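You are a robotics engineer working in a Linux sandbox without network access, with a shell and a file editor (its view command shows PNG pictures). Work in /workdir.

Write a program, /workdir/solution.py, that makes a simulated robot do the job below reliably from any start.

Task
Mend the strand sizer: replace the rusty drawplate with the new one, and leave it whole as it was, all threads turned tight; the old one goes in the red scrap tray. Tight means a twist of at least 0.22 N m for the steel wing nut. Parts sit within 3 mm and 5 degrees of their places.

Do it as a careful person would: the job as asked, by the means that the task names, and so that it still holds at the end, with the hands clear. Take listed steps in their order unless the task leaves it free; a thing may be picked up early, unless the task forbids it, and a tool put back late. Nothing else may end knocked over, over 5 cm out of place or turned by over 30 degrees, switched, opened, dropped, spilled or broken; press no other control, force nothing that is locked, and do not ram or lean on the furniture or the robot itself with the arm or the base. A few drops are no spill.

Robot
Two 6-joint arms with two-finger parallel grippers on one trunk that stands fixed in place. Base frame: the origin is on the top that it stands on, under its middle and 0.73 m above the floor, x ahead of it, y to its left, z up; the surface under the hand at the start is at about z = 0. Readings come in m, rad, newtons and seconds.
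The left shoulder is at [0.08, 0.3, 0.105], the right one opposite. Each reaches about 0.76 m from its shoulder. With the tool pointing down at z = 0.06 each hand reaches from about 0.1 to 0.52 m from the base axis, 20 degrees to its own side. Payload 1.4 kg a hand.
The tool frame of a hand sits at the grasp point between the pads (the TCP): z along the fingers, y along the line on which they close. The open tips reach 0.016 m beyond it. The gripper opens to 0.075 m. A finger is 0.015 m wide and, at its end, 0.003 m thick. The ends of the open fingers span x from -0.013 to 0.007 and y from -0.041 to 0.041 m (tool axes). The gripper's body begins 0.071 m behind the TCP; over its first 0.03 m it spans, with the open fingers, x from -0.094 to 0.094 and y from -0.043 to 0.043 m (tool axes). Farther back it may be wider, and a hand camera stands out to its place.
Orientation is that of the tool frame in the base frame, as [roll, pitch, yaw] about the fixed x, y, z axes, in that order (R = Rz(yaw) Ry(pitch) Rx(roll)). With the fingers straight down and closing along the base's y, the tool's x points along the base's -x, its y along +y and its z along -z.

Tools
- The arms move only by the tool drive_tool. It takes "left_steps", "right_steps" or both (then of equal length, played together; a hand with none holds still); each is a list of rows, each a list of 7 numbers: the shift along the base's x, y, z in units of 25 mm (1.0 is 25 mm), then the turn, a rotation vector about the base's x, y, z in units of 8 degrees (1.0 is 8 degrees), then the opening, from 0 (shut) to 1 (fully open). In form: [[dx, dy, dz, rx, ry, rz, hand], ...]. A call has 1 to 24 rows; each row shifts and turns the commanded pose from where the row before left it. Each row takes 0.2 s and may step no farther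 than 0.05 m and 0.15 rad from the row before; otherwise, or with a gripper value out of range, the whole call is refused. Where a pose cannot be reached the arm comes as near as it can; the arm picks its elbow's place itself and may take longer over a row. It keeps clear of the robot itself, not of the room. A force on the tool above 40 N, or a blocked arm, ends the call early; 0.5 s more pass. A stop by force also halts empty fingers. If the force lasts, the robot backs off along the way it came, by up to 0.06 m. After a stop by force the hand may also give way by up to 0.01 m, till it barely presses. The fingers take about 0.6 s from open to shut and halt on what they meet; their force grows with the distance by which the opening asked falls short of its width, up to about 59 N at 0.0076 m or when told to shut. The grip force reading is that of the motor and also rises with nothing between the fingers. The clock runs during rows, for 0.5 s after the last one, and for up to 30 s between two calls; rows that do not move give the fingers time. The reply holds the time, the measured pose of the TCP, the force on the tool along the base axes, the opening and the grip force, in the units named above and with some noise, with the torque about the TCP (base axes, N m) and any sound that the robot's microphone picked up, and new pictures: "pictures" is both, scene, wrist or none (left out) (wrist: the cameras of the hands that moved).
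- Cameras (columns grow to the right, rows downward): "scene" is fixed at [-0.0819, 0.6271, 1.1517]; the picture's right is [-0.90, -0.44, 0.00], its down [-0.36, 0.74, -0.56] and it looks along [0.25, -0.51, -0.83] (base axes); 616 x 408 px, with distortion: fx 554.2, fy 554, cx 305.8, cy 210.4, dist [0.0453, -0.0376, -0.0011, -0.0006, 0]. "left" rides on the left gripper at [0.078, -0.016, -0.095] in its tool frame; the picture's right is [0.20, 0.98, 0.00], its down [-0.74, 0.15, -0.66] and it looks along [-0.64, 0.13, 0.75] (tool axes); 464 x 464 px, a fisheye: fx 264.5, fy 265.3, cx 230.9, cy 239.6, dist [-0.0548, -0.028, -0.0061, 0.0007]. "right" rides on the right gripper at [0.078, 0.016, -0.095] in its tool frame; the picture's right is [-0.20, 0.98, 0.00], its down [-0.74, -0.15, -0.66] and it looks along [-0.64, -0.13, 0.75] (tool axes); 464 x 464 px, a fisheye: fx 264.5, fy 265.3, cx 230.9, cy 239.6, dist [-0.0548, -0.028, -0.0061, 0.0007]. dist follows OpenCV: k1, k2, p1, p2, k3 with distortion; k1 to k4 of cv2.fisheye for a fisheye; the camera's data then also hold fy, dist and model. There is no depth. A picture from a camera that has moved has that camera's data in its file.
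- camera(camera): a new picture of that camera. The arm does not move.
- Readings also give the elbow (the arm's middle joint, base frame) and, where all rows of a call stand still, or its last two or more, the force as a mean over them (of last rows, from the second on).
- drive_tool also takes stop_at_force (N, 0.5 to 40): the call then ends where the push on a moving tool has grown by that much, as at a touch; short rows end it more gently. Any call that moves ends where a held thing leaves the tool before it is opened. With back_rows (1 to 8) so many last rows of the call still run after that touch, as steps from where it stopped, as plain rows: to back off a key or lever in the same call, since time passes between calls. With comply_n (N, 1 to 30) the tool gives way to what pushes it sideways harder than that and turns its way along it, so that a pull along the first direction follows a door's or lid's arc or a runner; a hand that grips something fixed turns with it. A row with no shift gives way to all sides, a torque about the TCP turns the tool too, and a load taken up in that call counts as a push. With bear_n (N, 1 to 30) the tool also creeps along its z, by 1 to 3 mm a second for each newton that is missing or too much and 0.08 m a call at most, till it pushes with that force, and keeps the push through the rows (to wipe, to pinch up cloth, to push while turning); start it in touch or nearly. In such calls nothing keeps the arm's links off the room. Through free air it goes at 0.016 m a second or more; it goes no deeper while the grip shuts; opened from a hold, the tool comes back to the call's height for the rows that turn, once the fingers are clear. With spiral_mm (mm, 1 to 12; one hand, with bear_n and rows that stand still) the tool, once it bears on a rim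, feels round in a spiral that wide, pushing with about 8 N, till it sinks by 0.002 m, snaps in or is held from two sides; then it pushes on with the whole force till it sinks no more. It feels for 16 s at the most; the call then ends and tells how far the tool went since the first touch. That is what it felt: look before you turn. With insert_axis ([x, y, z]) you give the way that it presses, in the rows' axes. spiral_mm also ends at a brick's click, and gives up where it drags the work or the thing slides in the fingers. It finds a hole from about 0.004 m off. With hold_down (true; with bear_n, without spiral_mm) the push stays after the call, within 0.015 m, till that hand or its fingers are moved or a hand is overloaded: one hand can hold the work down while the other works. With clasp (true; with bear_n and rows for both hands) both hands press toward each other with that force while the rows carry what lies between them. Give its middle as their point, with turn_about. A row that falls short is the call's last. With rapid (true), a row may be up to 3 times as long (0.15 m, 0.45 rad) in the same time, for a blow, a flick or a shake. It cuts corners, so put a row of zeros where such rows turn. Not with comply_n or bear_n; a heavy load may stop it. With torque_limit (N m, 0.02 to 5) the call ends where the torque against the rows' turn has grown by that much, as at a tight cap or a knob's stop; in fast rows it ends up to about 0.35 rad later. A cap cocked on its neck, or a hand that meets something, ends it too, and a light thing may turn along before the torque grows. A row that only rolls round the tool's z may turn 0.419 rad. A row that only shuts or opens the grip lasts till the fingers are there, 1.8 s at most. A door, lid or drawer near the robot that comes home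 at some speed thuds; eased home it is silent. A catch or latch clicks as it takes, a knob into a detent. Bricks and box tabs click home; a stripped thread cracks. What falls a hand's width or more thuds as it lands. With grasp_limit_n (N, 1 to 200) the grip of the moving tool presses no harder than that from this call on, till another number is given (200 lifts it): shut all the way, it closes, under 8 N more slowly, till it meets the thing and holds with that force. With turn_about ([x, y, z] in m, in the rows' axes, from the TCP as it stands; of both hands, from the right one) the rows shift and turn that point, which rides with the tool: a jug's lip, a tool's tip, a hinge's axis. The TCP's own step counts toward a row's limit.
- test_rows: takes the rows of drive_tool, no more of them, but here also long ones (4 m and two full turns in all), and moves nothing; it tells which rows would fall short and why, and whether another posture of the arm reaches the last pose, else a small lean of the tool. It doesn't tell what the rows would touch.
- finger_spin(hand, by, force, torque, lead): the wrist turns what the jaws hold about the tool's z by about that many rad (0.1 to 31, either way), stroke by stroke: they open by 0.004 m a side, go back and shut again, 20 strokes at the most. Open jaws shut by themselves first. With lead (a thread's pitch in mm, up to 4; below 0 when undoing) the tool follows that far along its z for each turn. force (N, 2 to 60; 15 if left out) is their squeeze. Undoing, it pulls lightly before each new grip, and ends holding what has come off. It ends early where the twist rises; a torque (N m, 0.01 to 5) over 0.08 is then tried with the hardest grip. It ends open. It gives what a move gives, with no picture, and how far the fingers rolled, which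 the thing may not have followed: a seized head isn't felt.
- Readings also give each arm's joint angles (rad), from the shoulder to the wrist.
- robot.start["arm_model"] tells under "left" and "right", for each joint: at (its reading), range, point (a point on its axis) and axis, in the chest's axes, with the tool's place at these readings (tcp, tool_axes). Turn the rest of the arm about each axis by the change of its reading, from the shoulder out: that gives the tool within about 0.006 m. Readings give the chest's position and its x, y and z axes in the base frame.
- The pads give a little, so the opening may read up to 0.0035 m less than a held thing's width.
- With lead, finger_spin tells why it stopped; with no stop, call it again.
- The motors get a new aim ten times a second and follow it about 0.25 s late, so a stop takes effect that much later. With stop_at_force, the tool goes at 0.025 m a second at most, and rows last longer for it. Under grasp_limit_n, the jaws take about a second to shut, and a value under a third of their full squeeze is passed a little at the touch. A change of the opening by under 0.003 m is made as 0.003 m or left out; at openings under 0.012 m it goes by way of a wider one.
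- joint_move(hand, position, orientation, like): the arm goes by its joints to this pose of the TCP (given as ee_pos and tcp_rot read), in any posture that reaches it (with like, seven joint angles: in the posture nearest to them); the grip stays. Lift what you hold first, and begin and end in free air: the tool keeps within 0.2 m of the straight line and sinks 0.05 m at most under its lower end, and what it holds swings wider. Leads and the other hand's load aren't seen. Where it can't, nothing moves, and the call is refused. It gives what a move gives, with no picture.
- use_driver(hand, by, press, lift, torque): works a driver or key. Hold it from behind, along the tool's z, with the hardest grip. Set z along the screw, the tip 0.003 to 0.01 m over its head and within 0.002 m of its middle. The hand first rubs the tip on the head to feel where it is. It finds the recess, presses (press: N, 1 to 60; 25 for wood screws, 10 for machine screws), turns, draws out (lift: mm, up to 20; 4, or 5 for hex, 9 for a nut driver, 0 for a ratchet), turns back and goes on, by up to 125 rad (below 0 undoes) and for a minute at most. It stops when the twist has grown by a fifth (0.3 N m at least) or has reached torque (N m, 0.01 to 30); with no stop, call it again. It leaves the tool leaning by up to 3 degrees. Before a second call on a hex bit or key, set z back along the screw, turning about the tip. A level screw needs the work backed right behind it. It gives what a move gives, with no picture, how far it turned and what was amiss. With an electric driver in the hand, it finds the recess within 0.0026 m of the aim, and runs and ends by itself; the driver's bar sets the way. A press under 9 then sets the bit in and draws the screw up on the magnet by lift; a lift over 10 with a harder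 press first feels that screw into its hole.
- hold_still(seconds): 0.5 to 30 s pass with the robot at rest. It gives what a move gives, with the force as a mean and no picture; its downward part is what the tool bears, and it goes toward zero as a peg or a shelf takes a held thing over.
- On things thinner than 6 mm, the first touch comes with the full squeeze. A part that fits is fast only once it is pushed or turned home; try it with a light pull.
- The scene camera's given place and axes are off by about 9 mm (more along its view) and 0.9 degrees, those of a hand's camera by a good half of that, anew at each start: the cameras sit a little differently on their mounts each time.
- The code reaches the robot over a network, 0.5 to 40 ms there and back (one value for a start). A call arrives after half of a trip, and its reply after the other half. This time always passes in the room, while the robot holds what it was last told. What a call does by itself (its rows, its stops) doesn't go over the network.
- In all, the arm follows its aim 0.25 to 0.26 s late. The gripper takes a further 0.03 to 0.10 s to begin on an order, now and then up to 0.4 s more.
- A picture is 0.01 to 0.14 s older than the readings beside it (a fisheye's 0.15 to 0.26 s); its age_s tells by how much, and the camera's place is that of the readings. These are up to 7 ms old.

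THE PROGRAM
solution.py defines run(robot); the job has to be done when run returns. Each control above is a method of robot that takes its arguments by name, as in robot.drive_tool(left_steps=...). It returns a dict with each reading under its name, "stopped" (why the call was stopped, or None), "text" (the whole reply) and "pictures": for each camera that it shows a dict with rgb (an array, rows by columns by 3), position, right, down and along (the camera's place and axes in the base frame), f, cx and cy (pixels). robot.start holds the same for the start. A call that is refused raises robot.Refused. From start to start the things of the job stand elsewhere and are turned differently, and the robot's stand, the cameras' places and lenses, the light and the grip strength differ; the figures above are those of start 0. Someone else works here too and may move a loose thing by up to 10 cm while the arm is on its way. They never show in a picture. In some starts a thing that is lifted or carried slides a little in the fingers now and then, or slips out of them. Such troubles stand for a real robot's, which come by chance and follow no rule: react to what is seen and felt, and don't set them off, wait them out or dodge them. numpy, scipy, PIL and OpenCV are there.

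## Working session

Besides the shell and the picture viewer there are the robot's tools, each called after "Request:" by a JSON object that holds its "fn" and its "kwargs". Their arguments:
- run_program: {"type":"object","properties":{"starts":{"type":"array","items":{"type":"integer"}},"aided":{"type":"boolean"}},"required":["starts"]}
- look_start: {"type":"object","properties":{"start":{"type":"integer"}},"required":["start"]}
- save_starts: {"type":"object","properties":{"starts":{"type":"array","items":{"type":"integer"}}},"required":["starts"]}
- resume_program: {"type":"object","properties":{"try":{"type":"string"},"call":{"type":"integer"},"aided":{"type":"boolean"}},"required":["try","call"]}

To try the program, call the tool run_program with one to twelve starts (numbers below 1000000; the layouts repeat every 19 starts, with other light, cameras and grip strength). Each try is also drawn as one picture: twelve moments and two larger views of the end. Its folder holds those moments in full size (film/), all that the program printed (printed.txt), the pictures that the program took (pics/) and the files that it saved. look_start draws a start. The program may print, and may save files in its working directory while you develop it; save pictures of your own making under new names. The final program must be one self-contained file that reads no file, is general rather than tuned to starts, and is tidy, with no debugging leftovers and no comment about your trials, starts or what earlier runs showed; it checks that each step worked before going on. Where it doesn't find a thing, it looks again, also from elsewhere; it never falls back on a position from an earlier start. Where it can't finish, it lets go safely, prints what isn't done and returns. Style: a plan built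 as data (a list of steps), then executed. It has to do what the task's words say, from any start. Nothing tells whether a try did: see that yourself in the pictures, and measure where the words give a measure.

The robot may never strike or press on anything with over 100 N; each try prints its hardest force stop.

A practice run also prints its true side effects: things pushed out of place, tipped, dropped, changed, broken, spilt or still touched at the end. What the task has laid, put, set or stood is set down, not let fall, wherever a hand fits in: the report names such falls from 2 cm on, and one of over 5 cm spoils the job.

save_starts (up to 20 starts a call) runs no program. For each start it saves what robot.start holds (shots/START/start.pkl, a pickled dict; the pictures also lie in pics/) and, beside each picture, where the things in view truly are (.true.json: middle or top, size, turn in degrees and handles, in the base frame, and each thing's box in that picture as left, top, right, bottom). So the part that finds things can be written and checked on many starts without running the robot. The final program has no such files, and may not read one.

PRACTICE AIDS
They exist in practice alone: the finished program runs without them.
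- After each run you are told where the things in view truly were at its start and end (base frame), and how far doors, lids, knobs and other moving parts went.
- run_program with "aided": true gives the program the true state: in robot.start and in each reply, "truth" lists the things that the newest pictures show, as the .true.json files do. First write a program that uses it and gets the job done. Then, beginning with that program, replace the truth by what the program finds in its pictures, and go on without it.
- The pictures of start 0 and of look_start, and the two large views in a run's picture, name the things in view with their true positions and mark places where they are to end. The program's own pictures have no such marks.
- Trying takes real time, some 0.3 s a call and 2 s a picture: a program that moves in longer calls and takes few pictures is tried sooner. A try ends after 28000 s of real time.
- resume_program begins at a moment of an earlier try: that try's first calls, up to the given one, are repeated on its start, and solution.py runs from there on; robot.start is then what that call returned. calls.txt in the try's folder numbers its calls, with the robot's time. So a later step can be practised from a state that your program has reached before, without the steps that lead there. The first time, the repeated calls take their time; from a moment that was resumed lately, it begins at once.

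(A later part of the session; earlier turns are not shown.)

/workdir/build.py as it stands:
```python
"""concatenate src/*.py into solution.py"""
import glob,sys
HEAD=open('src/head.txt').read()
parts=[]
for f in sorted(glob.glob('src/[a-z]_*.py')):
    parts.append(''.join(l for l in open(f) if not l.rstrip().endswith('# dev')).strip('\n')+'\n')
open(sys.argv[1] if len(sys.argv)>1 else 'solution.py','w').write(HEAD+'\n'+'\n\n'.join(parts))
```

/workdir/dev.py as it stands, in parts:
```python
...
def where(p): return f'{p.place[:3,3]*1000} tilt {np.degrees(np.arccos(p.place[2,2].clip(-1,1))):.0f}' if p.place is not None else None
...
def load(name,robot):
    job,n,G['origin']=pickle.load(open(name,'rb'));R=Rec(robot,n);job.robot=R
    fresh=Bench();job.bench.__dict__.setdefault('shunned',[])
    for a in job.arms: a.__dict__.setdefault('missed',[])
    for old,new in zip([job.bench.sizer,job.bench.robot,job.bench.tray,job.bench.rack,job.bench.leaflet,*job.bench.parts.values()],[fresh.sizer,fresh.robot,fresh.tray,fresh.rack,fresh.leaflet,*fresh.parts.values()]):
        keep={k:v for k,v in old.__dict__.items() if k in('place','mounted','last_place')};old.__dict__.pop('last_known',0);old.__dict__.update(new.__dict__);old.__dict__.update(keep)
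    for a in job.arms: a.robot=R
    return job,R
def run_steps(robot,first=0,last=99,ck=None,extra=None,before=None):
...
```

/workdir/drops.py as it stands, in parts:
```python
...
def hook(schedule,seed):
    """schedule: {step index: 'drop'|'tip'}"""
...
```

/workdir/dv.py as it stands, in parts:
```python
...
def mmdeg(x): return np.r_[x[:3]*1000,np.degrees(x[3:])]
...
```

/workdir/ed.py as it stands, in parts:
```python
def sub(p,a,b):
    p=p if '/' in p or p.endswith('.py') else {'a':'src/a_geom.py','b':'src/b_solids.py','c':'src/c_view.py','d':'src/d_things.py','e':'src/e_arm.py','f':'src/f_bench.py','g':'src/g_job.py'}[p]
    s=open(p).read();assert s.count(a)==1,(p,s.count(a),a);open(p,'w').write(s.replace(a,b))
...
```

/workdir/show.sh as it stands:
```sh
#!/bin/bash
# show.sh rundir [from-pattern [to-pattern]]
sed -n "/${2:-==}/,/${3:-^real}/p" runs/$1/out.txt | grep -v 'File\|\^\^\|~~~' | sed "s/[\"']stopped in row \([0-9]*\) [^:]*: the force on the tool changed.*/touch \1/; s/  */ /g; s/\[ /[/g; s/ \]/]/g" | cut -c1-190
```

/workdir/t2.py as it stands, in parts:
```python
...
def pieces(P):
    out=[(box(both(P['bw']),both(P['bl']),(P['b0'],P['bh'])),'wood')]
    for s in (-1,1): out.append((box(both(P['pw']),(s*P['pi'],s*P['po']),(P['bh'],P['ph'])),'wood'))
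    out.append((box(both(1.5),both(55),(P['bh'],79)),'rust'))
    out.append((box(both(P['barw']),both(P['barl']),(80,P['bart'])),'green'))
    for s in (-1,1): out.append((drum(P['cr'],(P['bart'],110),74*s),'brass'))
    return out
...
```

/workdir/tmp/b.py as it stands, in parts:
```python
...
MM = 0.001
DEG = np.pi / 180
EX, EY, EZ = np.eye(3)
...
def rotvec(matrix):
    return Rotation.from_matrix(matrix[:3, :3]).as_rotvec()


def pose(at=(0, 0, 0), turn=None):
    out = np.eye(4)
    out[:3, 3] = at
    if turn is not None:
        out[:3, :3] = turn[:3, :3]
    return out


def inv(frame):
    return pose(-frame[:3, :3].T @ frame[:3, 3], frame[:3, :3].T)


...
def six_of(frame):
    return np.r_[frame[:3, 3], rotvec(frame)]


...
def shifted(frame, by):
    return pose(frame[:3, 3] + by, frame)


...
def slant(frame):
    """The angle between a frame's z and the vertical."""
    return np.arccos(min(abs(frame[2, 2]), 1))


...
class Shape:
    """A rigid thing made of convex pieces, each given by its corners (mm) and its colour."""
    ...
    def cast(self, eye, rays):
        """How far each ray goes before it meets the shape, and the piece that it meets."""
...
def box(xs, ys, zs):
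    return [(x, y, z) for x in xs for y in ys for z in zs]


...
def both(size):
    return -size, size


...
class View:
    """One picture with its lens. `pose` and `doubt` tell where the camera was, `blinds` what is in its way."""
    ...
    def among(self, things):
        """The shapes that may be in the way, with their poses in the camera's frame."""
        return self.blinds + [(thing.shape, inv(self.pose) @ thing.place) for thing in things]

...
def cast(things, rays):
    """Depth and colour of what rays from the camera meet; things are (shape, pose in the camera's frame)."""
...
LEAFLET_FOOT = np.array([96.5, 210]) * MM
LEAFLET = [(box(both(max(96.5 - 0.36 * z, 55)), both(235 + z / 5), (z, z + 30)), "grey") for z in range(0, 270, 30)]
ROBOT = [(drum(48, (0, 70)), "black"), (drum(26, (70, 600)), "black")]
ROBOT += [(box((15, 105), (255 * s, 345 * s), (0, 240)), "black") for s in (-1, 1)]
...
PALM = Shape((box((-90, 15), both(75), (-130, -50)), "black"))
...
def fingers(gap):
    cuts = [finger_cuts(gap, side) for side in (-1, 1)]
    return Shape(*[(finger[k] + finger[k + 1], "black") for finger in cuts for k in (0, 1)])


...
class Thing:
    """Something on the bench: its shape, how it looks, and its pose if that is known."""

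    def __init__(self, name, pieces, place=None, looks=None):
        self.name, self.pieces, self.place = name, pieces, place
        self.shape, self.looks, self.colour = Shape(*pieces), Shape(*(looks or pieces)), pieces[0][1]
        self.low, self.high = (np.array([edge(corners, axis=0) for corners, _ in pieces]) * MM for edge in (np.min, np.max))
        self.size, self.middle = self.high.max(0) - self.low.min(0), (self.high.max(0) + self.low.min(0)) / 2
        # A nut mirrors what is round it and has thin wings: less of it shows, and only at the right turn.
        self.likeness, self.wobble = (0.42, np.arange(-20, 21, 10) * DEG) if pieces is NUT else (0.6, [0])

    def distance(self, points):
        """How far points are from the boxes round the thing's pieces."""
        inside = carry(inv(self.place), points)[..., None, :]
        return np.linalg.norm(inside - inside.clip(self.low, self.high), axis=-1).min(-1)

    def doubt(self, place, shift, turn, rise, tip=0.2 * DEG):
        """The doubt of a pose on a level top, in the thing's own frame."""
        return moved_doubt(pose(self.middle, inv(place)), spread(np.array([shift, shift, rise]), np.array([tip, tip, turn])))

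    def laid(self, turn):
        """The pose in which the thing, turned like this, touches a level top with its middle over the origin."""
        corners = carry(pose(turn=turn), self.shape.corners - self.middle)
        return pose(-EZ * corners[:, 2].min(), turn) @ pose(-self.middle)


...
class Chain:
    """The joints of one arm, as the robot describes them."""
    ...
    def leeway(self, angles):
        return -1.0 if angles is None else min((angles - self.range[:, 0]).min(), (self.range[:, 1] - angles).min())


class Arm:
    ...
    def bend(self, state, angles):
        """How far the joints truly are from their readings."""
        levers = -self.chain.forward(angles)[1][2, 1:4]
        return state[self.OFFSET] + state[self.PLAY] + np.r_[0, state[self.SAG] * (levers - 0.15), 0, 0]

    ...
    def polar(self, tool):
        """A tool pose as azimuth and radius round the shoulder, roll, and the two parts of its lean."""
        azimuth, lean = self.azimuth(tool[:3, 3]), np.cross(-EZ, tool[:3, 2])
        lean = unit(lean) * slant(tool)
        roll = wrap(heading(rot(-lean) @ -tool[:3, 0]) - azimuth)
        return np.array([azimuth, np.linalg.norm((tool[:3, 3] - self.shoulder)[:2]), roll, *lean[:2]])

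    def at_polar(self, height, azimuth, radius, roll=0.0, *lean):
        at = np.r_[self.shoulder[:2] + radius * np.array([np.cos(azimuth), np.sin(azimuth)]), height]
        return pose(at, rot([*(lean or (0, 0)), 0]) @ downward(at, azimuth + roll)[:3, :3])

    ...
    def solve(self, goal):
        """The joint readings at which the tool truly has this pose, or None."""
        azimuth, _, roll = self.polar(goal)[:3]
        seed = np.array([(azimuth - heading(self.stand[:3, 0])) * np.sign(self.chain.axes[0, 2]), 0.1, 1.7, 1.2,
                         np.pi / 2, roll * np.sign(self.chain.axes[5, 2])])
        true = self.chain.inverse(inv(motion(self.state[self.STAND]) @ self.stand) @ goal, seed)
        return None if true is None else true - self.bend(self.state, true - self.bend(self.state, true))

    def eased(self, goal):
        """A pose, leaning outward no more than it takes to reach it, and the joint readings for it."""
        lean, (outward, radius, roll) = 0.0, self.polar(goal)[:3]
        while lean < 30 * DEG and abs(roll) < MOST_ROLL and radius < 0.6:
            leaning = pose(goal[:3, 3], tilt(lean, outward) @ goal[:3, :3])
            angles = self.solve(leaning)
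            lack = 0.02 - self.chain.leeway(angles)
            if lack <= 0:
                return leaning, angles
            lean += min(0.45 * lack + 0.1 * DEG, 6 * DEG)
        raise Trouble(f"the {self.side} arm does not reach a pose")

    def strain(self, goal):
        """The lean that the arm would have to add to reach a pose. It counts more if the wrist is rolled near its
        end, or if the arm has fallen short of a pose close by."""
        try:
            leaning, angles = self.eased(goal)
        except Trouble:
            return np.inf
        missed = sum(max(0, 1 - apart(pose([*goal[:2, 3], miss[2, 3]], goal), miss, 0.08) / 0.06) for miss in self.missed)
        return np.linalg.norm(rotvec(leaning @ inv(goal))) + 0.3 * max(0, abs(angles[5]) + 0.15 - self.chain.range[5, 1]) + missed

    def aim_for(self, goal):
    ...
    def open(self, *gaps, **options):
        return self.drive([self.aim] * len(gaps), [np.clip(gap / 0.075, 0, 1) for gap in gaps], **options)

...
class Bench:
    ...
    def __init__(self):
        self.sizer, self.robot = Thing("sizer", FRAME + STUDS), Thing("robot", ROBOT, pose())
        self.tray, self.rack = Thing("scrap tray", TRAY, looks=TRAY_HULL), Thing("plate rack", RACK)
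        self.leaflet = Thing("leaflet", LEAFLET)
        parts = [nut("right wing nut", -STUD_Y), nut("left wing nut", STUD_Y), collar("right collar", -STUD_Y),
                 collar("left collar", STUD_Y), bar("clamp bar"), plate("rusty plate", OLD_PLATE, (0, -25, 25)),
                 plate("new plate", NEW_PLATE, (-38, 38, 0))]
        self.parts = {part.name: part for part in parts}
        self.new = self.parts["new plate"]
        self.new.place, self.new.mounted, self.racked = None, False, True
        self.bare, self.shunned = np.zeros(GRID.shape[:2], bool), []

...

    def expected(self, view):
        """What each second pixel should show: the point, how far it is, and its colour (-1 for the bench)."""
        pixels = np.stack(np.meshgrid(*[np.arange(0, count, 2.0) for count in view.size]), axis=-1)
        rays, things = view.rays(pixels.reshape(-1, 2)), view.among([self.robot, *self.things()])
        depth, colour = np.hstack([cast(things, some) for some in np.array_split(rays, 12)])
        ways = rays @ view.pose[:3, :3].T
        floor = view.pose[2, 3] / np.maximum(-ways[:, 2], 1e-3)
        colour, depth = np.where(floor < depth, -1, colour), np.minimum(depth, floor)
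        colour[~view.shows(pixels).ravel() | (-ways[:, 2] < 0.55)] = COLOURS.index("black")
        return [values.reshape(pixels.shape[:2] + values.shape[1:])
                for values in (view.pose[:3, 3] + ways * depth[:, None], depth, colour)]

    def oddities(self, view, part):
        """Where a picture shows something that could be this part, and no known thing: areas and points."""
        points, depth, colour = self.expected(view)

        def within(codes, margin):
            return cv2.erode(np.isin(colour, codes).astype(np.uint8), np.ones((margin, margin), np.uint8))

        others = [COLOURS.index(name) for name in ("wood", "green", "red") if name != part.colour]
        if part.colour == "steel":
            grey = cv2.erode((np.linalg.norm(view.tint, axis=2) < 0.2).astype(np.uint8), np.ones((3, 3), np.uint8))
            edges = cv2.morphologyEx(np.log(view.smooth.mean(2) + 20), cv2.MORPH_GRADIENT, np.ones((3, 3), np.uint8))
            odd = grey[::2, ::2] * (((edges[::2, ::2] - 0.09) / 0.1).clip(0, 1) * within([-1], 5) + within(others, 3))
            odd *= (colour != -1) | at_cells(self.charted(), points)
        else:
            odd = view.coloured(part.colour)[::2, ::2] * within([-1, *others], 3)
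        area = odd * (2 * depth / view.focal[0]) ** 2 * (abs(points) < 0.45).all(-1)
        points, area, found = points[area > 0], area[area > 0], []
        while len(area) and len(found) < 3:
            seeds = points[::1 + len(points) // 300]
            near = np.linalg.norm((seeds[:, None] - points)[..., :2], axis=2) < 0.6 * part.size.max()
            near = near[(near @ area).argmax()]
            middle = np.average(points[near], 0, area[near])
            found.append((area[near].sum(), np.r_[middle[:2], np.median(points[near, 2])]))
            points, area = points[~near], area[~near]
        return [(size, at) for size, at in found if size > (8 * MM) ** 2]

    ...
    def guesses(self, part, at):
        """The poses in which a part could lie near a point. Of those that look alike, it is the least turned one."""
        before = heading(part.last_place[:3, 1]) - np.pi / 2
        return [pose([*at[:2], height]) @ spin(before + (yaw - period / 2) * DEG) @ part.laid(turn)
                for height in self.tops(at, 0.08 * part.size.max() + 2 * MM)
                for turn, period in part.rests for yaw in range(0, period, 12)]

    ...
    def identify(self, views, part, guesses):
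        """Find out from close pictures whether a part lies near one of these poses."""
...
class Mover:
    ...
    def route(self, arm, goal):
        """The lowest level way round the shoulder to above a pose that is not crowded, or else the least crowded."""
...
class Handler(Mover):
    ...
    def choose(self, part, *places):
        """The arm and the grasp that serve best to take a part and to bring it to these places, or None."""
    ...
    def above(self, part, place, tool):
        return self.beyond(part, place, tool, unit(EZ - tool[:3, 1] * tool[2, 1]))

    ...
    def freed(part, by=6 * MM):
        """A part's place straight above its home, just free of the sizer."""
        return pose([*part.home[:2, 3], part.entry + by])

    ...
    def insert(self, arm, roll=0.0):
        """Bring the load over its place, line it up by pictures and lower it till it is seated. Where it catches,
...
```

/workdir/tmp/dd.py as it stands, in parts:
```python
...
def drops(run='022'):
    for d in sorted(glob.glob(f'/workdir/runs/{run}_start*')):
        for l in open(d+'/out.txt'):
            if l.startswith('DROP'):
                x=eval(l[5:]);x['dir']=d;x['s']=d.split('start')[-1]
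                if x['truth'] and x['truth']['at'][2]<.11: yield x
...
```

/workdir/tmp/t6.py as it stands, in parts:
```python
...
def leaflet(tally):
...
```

```bash
cd /workdir && cat > tmp/q4.py <<'E'
import sys,glob;sys.path.insert(0,'/workdir');sys.path.insert(0,'/workdir/tmp')
import dev
from dev import *
class Dummy:
    start={};Refused=KeyError
for d in sorted(glob.glob('runs/03[045]_*')):
    try:
        L=pickle.load(open(d+'/log.pkl','rb'));job,R=dev.load(d+'/end.pkl',Dummy())
    except Exception as e: print(d,e);continue
    s=d[5:]
    for a in job.arms:
        q=np.array([r[a.side+'_joint angles'] for n,k,r in L if a.side+'_joint angles' in r])
        top=np.sort(q[:,4])[::-1]
        i=q[:,4].argmax();b=a.bend(a.state,q[i][Chain.USED])
        sd=np.sqrt(a.doubt[9,9])
        s+=f' | {a.side[0]} top {top[0]:.3f} {top[5]:.3f} {top[15]:.3f} bend {b[3]:+.3f}±{sd:.3f} true {top[0]+b[3]:.3f}'
    print(s)
E
export OMP_NUM_THREADS=1 OPENBLAS_NUM_THREADS=1; timeout 500 python3 tmp/q4.py
```

```text
030_start134 | l top 1.522 1.522 1.520 bend -0.063±0.009 true 1.459 | r top 1.560 1.517 1.515 bend -0.012±0.006 true 1.548
030_start135 | l top 1.517 1.515 1.496 bend -0.013±0.008 true 1.504 | r top 1.529 1.520 1.515 bend -0.012±0.009 true 1.517
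030_start136 | l top 1.532 1.522 1.517 bend +0.021±0.006 true 1.553 | r top 1.525 1.518 1.513 bend +0.000±0.006 true 1.525
030_start137 | l top 1.520 1.515 1.510 bend -0.022±0.007 true 1.498 | r top 1.529 1.518 1.513 bend +0.014±0.007 true 1.543
030_start140 | l top 1.524 1.515 1.515 bend -0.042±0.010 true 1.482 | r top 1.524 1.517 1.511 bend -0.016±0.007 true 1.508
030_start141 | l top 1.524 1.515 1.503 bend +0.033±0.008 true 1.557 | r top 1.524 1.518 1.515 bend -0.037±0.008 true 1.487
030_start142 | l top 1.522 1.520 1.513 bend +0.038±0.007 true 1.560 | r top 1.532 1.525 1.518 bend -0.001±0.009 true 1.531
030_start144 | l top 1.517 1.511 1.457 bend +0.023±0.018 true 1.540 | r top 1.522 1.517 1.510 bend +0.029±0.007 true 1.551
030_start146 | l top 1.518 1.511 1.443 bend +0.041±0.017 true 1.559 | r top 1.520 1.513 1.504 bend +0.015±0.006 true 1.535
030_start148 | l top 1.534 1.513 1.511 bend -0.024±0.007 true 1.510 | r top 1.536 1.527 1.522 bend -0.038±0.005 true 1.498
030_start163 | l top 1.518 1.515 1.513 bend +0.059±0.013 true 1.577 | r top 1.520 1.518 1.517 bend +0.032±0.004 true 1.552
030_start165 | l top 1.518 1.513 1.463 bend +0.037±0.015 true 1.555 | r top 1.527 1.522 1.513 bend +0.010±0.007 true 1.537
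034_start134 | l top 1.531 1.524 1.520 bend -0.061±0.006 true 1.470 | r top 1.531 1.518 1.515 bend -0.006±0.007 true 1.525
034_start135 | l top 1.525 1.520 1.515 bend -0.014±0.004 true 1.511 | r top 1.532 1.522 1.517 bend -0.019±0.007 true 1.513
034_start138 | l top 1.501 1.494 1.464 bend +0.090±0.006 true 1.591 | r top 1.525 1.520 1.518 bend -0.029±0.006 true 1.496
034_start139 | l top 1.522 1.517 1.513 bend +0.020±0.006 true 1.542 | r top 1.520 1.515 1.510 bend +0.040±0.006 true 1.560
034_start140 | l top 1.520 1.518 1.518 bend -0.044±0.010 true 1.476 | r top 1.522 1.518 1.513 bend -0.018±0.006 true 1.504
034_start143 | l top 1.524 1.517 1.506 bend +0.041±0.007 true 1.565 | r top 1.520 1.513 1.496 bend +0.030±0.008 true 1.550
034_start145 | l top 1.520 1.515 1.504 bend +0.054±0.006 true 1.574 | r top 1.525 1.518 1.508 bend -0.002±0.007 true 1.523
034_start146 | l top 1.518 1.510 1.456 bend +0.031±0.017 true 1.549 | r top 1.524 1.517 1.506 bend +0.010±0.006 true 1.534
034_start147 | l top 1.520 1.513 1.503 bend +0.015±0.009 true 1.535 | r top 1.520 1.496 1.484 bend +0.072±0.008 true 1.592
034_start149 | l top 1.525 1.517 1.503 bend -0.014±0.009 true 1.511 | r top 1.524 1.511 1.497 bend +0.035±0.007 true 1.559
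034_start163 | l top 1.524 1.520 1.518 bend +0.078±0.012 true 1.602 | r top 1.529 1.522 1.520 bend +0.032±0.004 true 1.561
034_start165 | l top 1.525 1.522 1.520 bend +0.058±0.012 true 1.583 | r top 1.534 1.529 1.524 bend +0.014±0.003 true 1.548
035_start134 | l top 1.529 1.522 1.520 bend -0.063±0.005 true 1.466 | r top 1.524 1.520 1.518 bend -0.002±0.006 true 1.522
035_start135 | l top 1.531 1.524 1.518 bend -0.009±0.007 true 1.522 | r top 1.525 1.520 1.513 bend -0.013±0.009 true 1.512
035_start138 | l top 1.497 1.482 1.464 bend +0.092±0.007 true 1.589 | r top 1.525 1.518 1.513 bend -0.030±0.009 true 1.495
035_start139 | l top 1.518 1.513 1.503 bend +0.012±0.009 true 1.530 | r top 1.513 1.508 1.477 bend +0.040±0.007 true 1.553
035_start140 | l top 1.529 1.522 1.522 bend -0.039±0.007 true 1.490 | r top 1.525 1.522 1.515 bend -0.019±0.006 true 1.506
035_start143 | l top 1.524 1.513 1.510 bend +0.043±0.006 true 1.567 | r top 1.520 1.515 1.510 bend +0.019±0.007 true 1.539
035_start150 | l top 1.527 1.517 1.513 bend +0.005±0.008 true 1.532 | r top 1.529 1.520 1.517 bend -0.023±0.007 true 1.506
035_start151 | l top 1.527 1.520 1.515 bend +0.007±0.009 true 1.534 | r top 1.520 1.517 1.506 bend +0.010±0.007 true 1.530
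035_start152 | l top 1.517 1.510 1.496 bend +0.052±0.007 true 1.569 | r top 1.518 1.515 1.497 bend -0.012±0.008 true 1.506
035_start153 | l top 1.527 1.524 1.522 bend -0.052±0.006 true 1.475 | r top 1.524 1.522 1.518 bend +0.002±0.004 true 1.526
035_start154 | l top 1.524 1.517 1.510 bend -0.017±0.007 true 1.507 | r top 1.522 1.520 1.515 bend -0.013±0.009 true 1.509
035_start163 | l top 1.518 1.508 1.442 bend +0.042±0.017 true 1.560 | r top 1.520 1.517 1.513 bend +0.029±0.007 true 1.549
```

```bash
cd /workdir && cat src/c_view.py | sed -n 1,110p; grep -c "joint 4 at its end" runs/0[23]*/out.txt | grep -v ":0"; cat ed.py
```

```text
from b_solids import *  # dev


# ---------------------------------------------------------------- pictures

CELL, SPAN = 2.5 * MM, 0.55
GRID = np.stack(np.meshgrid(*[np.arange(-SPAN, SPAN, CELL)] * 2, [0.0]), axis=-1)[:, :, 0]


class View:
    """One picture with its lens. `pose` and `doubt` tell where the camera was, `blinds` what is in its way."""

    def __init__(self, shot):
        self.fisheye = shot.get("model") == "fisheye"
        self.focal = np.array([shot["f"], shot.get("fy", shot["f"])])
        self.centre = np.array([shot["cx"], shot["cy"]])
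        self.dist = np.array(shot.get("dist", np.zeros(5)), float)
        axes = np.column_stack([shot["right"], shot["down"], shot["along"]])
        self.read = pose(shot["position"], Rotation.from_matrix(axes).as_matrix())
        self.pose, self.doubt, self.blinds = self.read, spread(10 * MM, DEG), []
        self.rgb = np.asarray(shot["rgb"], np.float32)
        self.size = np.array(self.rgb.shape[1::-1])
        lit = (cv2.blur(self.rgb.max(2), (5, 5)) > 14).astype(np.uint8)
        rim = cv2.convexHull(cv2.findNonZero(lit))
        self.field = cv2.erode(cv2.fillConvexPoly(np.zeros_like(lit), rim, 1), np.ones((11, 11), np.uint8),
                               borderValue=0)
        self.rgb *= 110 / np.median(self.rgb[self.field > 0])
        logs = np.log(cv2.GaussianBlur(self.rgb, (0, 0), 0.8) + 8)
        self.tint = np.dstack([logs[..., 0] - logs[..., 1], logs[..., 2] - logs[..., 1]])
        self.tint -= np.median(self.tint[self.field > 0], axis=0).clip(-0.45, 0.45)
        self.smooth = cv2.GaussianBlur(self.rgb, (0, 0), 0.6)

    def project(self, points):
        """Pixels of points that are given in the camera's frame."""
        k, flat, depth = self.dist, points[..., :2], points[..., 2:]
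        if self.fisheye:
            radius = np.linalg.norm(flat, axis=-1, keepdims=True) + 1e-12
            angle = np.minimum(np.arctan2(radius, depth), 1.3)
            flat = flat / radius * angle * np.polyval([*k[3::-1], 1], angle ** 2)
        else:
            flat = flat / np.maximum(depth, 1e-3)
            square = np.minimum((flat ** 2).sum(-1, keepdims=True), 1)
            flat = (flat * (np.polyval([k[4], k[1], k[0], 1], square) + 2 * (flat @ k[[3, 2]])[..., None])
                    + square * k[[3, 2]])
        return flat * self.focal + self.centre

    def rays(self, pixels):
        undo = cv2.fisheye.undistortPoints if self.fisheye else cv2.undistortPoints
        flat = undo(((pixels - self.centre) / self.focal).reshape(-1, 1, 2), np.eye(3), self.dist)
        return unit(np.column_stack([flat.reshape(-1, 2), np.ones(len(flat))]))

    @staticmethod
    def sample(image, pixels):
        grid = pixels.reshape(-1, pixels.shape[-2], 2).astype(np.float32)
        values = cv2.remap(image, grid, None, cv2.INTER_LINEAR, borderMode=cv2.BORDER_REPLICATE)
        return values.reshape(pixels.shape[:-1] + image.shape[2:])

    def shows(self, pixels):
        return (self.sample(self.field, pixels) > 0) & (abs(pixels / self.size - 0.5) < 0.495).all(-1)

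    def coloured(self, colour):
        """Which pixels have one of the bright colours."""
        tint = np.array(TINT[colour])
        share = self.tint @ tint / (tint @ tint)
        aside = abs(self.tint @ (tint[::-1] * [1, -1])) / (tint @ tint)
        return ((share > 0.5) & (aside < 0.3 * share + 0.05)).astype(np.uint8)

    def among(self, things):
        """The shapes that may be in the way, with their poses in the camera's frame."""
        return self.blinds + [(thing.shape, inv(self.pose) @ thing.place) for thing in things]

    def overhead(self, image, height=0.0):
        """An image of this view, laid on a level plane and seen from above, on the cells of GRID."""
        seen = carry(inv(self.pose), GRID + EZ * height)
        pixels = self.project(seen)
        return self.sample(image, pixels) * (self.shows(pixels) & (seen[..., 2] > 0.5 * np.linalg.norm(seen, axis=-1)))


def cast(things, rays):
    """Depth and colour of what rays from the camera meet; things are (shape, pose in the camera's frame)."""
    depth, colour = np.full(len(rays), np.inf), np.zeros(len(rays), int)
    for shape, place in things:
        reach, piece = shape.cast(inv(place)[:3, 3], rays @ place[:3, :3])
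        colour = np.where(reach < depth, shape.colour[piece], colour)
        depth = np.minimum(depth, reach)
    return depth, colour


class Outline:
    """Points on the edges of a shape that the camera should see, and the colours on their two sides."""

    def __init__(self, view, shape, place, others=(), most=1000, margin=3.0):
        edges, share = shape.outline(inv(place)[:3, 3], 2.5 / view.focal[0], most)
        a, b = shape.corners[shape.ends[edges, 0]], shape.corners[shape.ends[edges, 1]]
        points = a + share[:, None] * (b - a)
        seen = carry(place, points)
        pixels = view.project(seen)
        along = unit(view.project(carry(place, points + 0.2 * MM * unit(b - a))) - pixels)
        across = along[:, ::-1] * [-1, 1]
        keep = view.shows(pixels) & (seen[:, 2] > 0.01) if len(edges) else np.zeros(0, bool)
        colours = np.zeros((2, len(edges)), int)
        if keep.any():
            things, distance = [(shape, place), *others], np.linalg.norm(seen, axis=1)
            keep &= cast(things, unit(seen))[0] > distance - 0.5 * MM
            for side, sign in enumerate((-1, 1)):
                colours[side] = cast(things, view.rays(pixels + sign * 1.2 * across))[1]
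                if others:
                    keep &= cast(others, view.rays(pixels + sign * margin * across))[0] > distance - 6 * MM
        self.view, self.edges, self.share = view, edges[keep], share[keep]
        self.points, self.across, self.colours = points[keep], across[keep], colours[:, keep]
runs/022_start65/out.txt:1
runs/024_start90/out.txt:6
runs/035_start138/out.txt:16
def sub(p,a,b):
    p=p if '/' in p or p.endswith('.py') else {'a':'src/a_geom.py','b':'src/b_solids.py','c':'src/c_view.py','d':'src/d_things.py','e':'src/e_arm.py','f':'src/f_bench.py','g':'src/g_job.py'}[p]
    s=open(p).read();assert s.count(a)==1,(p,s.count(a),a);open(p,'w').write(s.replace(a,b))
def cut(p,a,b,new):
    """replace from marker a up to (not including) marker b"""
    p=p if '/' in p or p.endswith('.py') else {'a':'src/a_geom.py','b':'src/b_solids.py','c':'src/c_view.py','d':'src/d_things.py','e':'src/e_arm.py','f':'src/f_bench.py','g':'src/g_job.py'}[p]
    s=open(p).read();assert s.count(a)==1,(p,s.count(a),a);i=s.index(a);j=s.index(b,i+1) if b else len(s);open(p,'w').write(s[:i]+new+s[j:])
```

```bash
cd /workdir && cp -r src tmp/src_035 && cat > tmp/e1.py <<'E'
import sys;sys.path.insert(0,'/workdir')
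from ed import *
sub('d','''LEAFLET = [(box(both(max(96.5 - 0.36 * z, 55)), both(235 + z / 5), (z, z + 30)), "grey") for z in range(0, 270, 30)]
''','''LEAFLET = [(box(both(96.5), both(210), [0]) + box([0], both(210), [268]), "grey")]
LEAFLET_BERTH = [(box(both(max(96.5 - 0.36 * z, 55)), both(235 + z / 5), (z, z + 30)), "grey") for z in range(0, 270, 30)]
''')
sub('d','''    """Something on the bench: its shape, how it looks, and its pose if that is known."""

    def __init__(self, name, pieces, place=None, looks=None):
        self.name, self.pieces, self.place = name, pieces, place
        self.shape, self.looks, self.colour = Shape(*pieces), Shape(*(looks or pieces)), pieces[0][1]
        self.low, self.high = (np.array([edge(corners, axis=0) for corners, _ in pieces]) * MM for edge in (np.min, np.max))
''','''    """Something on the bench: its shape, how it looks, the room that it is given, and its pose if that is known."""

    def __init__(self, name, pieces, place=None, looks=None, berth=None):
        self.name, self.pieces, self.place, self.colour = name, pieces, place, pieces[0][1]
        self.shape, self.looks, self.berth = (Shape(*(solid or pieces)) for solid in (pieces, looks, berth))
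        self.low, self.high = (np.array([edge(corners, axis=0) for corners, _ in self.berth.pieces]) * MM
                               for edge in (np.min, np.max))
''')
sub('f','Thing("leaflet", LEAFLET)','Thing("leaflet", LEAFLET, berth=LEAFLET_BERTH)')
sub('f','''    def expected(self, view):
        """What each second pixel should show: the point, how far it is, and its colour (-1 for the bench)."""
        pixels = np.stack(np.meshgrid(*[np.arange(0, count, 2.0) for count in view.size]), axis=-1)
        rays, things = view.rays(pixels.reshape(-1, 2)), view.among([self.robot, *self.things()])
        depth, colour = np.hstack([cast(things, some) for some in np.array_split(rays, 12)])
''','''    def expected(self, view, solid):
        """What each second pixel should show, if the things were these solids: the point, how far it is, and its
        colour (-1 for the bench)."""
        pixels = np.stack(np.meshgrid(*[np.arange(0, count, 2.0) for count in view.size]), axis=-1)
        things = view.blinds + [(solid(thing), inv(view.pose) @ thing.place) for thing in (self.robot, *self.things())]
        rays = view.rays(pixels.reshape(-1, 2))
        depth, colour = np.hstack([cast(things, some) for some in np.array_split(rays, 12)])
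''')
sub('f','''        """Where a picture shows something that could be this part, and no known thing: areas and points."""
        points, depth, colour = self.expected(view)
''','''        """Where a picture shows something that could be this part, and no known thing: areas and points.
        Steel shows only by its edges, so it is not sought close to those of the leaflet."""
        points, depth, colour = self.expected(view, lambda thing: thing.berth if part.colour == "steel" else thing.shape)
''')
sub('e','''        """The joint readings at which the tool truly has this pose, or None."""
''','''        """The joint readings at which the tool truly has this pose, and how far they and the true angles go too near
        the joints' ends."""
''')
sub('e','''        return None if true is None else true - self.bend(self.state, true - self.bend(self.state, true))
''','''        if true is None:
            return None, 1.0
        angles = true - self.bend(self.state, true - self.bend(self.state, true))
        return angles, max(0.02 - self.chain.leeway(angles), -self.chain.leeway(true))
''')
sub('e','''        return -1.0 if angles is None else min((angles''','''        return min((angles''')
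sub('e','''        while lean < 30 * DEG and abs(roll)''','''        while lean < 70 * DEG and abs(roll)''')
sub('e','''            angles = self.solve(leaning)
            lack = 0.02 - self.chain.leeway(angles)
''','''            angles, lack = self.solve(leaning)
''')
sub('e','''        missed = sum(''','''        lean = np.linalg.norm(rotvec(leaning @ inv(goal)))
        missed = sum(''')
sub('e','''        return np.linalg.norm(rotvec(leaning @ inv(goal))) + 0.3 * max(0, abs(angles[5]) + 0.15 - self.chain.range[5, 1]) + missed
''','''        return lean + 0.3 * max(0, abs(angles[5]) + 0.15 - self.chain.range[5, 1]) + missed if lean < 30 * DEG else np.inf
''')
E
python3 tmp/e1.py && grep -n "solve(\|leeway(" src/*.py dev.py tmp/mock.py | grep -v linalg; ./show.sh 024_start90 | grep -B6 -A3 "joint 4 at" | head -60
```

```text
src/e_arm.py:48:    def leeway(self, angles):
src/e_arm.py:157:    def solve(self, goal):
src/e_arm.py:167:        return angles, max(0.02 - self.chain.leeway(angles), -self.chain.leeway(true))
src/e_arm.py:174:            angles, lack = self.solve(leaning)
tmp/mock.py:13:        if q is None or a.chain.leeway(q)<0: LOG.append('UNREACH');continue
 choose #150 t=328.1 right wing nut right [-0. 17.33 5.6] w 11/32 makeshift 2.40 lean 31 roll 25
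 go #152 t=346.7 tool [33.48 379.72 163.96] roll 0 lag [1.5 0.3 -0.6] F [1.3 0.13 1.] Tz 0.02 gap 75.0
 go #154 t=353.4 tool [63.59 93.3 39.23] roll 27 lag [0. 0. 0.] F [-2.95 -5.68 9.9] Tz -0.04 gap 74.0
 look 156 right tool [65.56 91.7 31.32] located True jump [3.23 -2.21 -6.55 -0.58 -0.12 -0.16]
 follow #156 t=354.3 right wing nut False [31.93 84.55 13.92 94.74 86.55 48.97]
Trouble: the right wing nut is not where it was
 ! 158 ['right hand out of reach, approached as far as the arm can: row 3 (row 3: joint 4 at its end (1 ']
 ! 159 ['right hand out of reach, approached as far as the arm can: row 3 (row 3: joint 4 at its end (1 ']
Trouble: the right arm was stopped: out of reach
 ! 161 ['right hand out of reach, approached as far as the arm can: row 2 (row 2: joint 4 at its end (1 ']
 ! 162 ['right hand out of reach, approached as far as the arm can: row 1 (row 1: joint 4 at its end (1 ']
Trouble: the right arm was stopped: out of reach
 ! 165 ['right hand out of reach, approached as far as the arm can: row 1 (row 1: joint 4 at its end (1 ']
Trouble: the right arm was stopped: out of reach
 ! 169 ['right hand out of reach, approached as far as the arm can: row 12 (row 12: joint 4 at its end (']
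Trouble: the right arm was stopped: out of reach
 go #172 t=377.2 tool [37.55 -292.3 165.55] roll 1 lag [0. 0. 0.] F [1.4 0.04 1.2] Tz -0.01 gap 73.0
 go #174 t=381.6 tool [33.37 63.68 171.09] roll -56 lag [-1.1 -1.3 1.6] F [-1.36 2.26 -1.9] Tz -0.03 gap 75.0
```

```bash
cd /workdir && cat > tmp/q153.py <<'E'
import sys,glob;sys.path.insert(0,'/workdir');sys.path.insert(0,'/workdir/tmp')
import dev
from dev import *
class Dummy:
    start={};Refused=KeyError
d='runs/035_start153'
job,R=dev.load(d+'/end.pkl',Dummy());b=job.bench;part=b.parts['right collar']
def getview(n):
    p=pickle.load(open(f'{d}/views/{n:04d}.pkl','rb'));v=View(p['shot']);v.pose,v.doubt=p['pose'],p['doubt'];v.blinds=[(fingers(p['gap']),p['hand']),(PALM,p['hand'])];v.n=n;return v
for n in (200,202,205,208,210,212,217,219,221,225,227,229,234,236,238,242,245,247,250,252,254):
    print(n,[(round(a*1e6),(p*1000).round().tolist()) for a,p in b.oddities(getview(n),part)])
print(mmdeg(six_of(b.leaflet.place)))
ok=b.identify([getview(n) for n in (200,242,245)],part,b.guesses(part,np.array([.139,-.205,0])))
print(ok,b.last[0],where(part))
r=job.choose(part,job.freed(part));print(r and (r[0].side,r[1].makeshift,r[1].width))
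if r: print(job.route(r[0],shifted(part.place@r[1].tool,EZ*.03))[1])
d='runs/035_start135'
job,R=dev.load(d+'/end.pkl',Dummy());b=job.bench;part=b.parts['left wing nut'];part.tried=[]
arm,g=job.choose(part,job.freed(part))
arm.angles=arm.eased(arm.at_polar(.2,*arm.polar(pose((.098,.034,0)))[:2],57*DEG))[1]
path,c=job.route(arm,shifted(part.place@g.tool,job.above(part,part.place,part.place@g.tool)));print(c,[(round(t[2,3],3),round(np.degrees(slant(t)))) for t in path])
E
export OMP_NUM_THREADS=1 OPENBLAS_NUM_THREADS=1; timeout 500 python3 tmp/q153.py
```

```text
200 [(268, [146.0, -210.0, 0.0])]
202 []
205 [(281, [144.0, -205.0, 0.0])]
208 [(265, [-355.0, 16.0, 0.0]), (218, [146.0, -205.0, 0.0]), (187, [-349.0, -22.0, 0.0])]
210 [(108, [146.0, -211.0, 0.0])]
212 [(256, [146.0, -212.0, 0.0])]
217 [(291, [-365.0, 75.0, 0.0]), (227, [-361.0, 102.0, 0.0]), (208, [-377.0, 56.0, 0.0])]
219 []
221 []
225 [(270, [146.0, -212.0, 0.0])]
227 [(255, [148.0, -209.0, 0.0])]
229 [(132, [-348.0, -46.0, 0.0])]
234 [(287, [-356.0, 85.0, 0.0]), (183, [-357.0, 66.0, 0.0]), (149, [-348.0, 104.0, 0.0])]
236 []
238 [(173, [148.0, -220.0, 0.0])]
242 [(290, [144.0, -212.0, 0.0])]
245 [(267, [145.0, -209.0, 0.0])]
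247 [(199, [142.0, -208.0, 0.0])]
250 []
252 []
254 []
[291.78 -19.82   0.     0.     0.   -18.  ]
True 1.4657929489878945 [ 141.97 -199.17   11.04] tilt 90
('right', np.float64(3.0), 0.0214)
0.3765027607595418
0.0 [(np.float64(0.2), 12), (np.float64(0.2), 12), (np.float64(0.2), 13), (np.float64(0.2), 14), (np.float64(0.2), 15), (np.float64(0.2), 16), (np.float64(0.2), 17), (np.float64(0.2), 17), (np.float64(0.2), 18), (np.float64(0.2), 19), (np.float64(0.2), 19), (np.float64(0.2), 20), (np.float64(0.2), 20), (np.float64(0.2), 21), (np.float64(0.2), 21), (np.float64(0.2), 22), (np.float64(0.2), 22), (np.float64(0.2), 22), (np.float64(0.2), 23), (np.float64(0.2), 23), (np.float64(0.2), 24)]
```

```bash
cd /workdir && cat > tmp/stub.py <<'E'
import sys,os; sys.path.insert(0,'/workdir'); sys.path.insert(0,'/workdir/tmp')
import dev, drops
S={135:(11,),138:(8,),153:(4,5)}
def run(robot):
    s=int(os.getcwd().split('start')[-1])
    dev.run_steps(robot,0,99,before=drops.hook({k:'drop' for k in S.get(s,())},s))
E
python3 build.py tmp/sol_check.py && python3 -c "import ast;ast.parse(open('tmp/sol_check.py').read())" && cp tmp/stub.py solution.py
```

```text
(no output)
```

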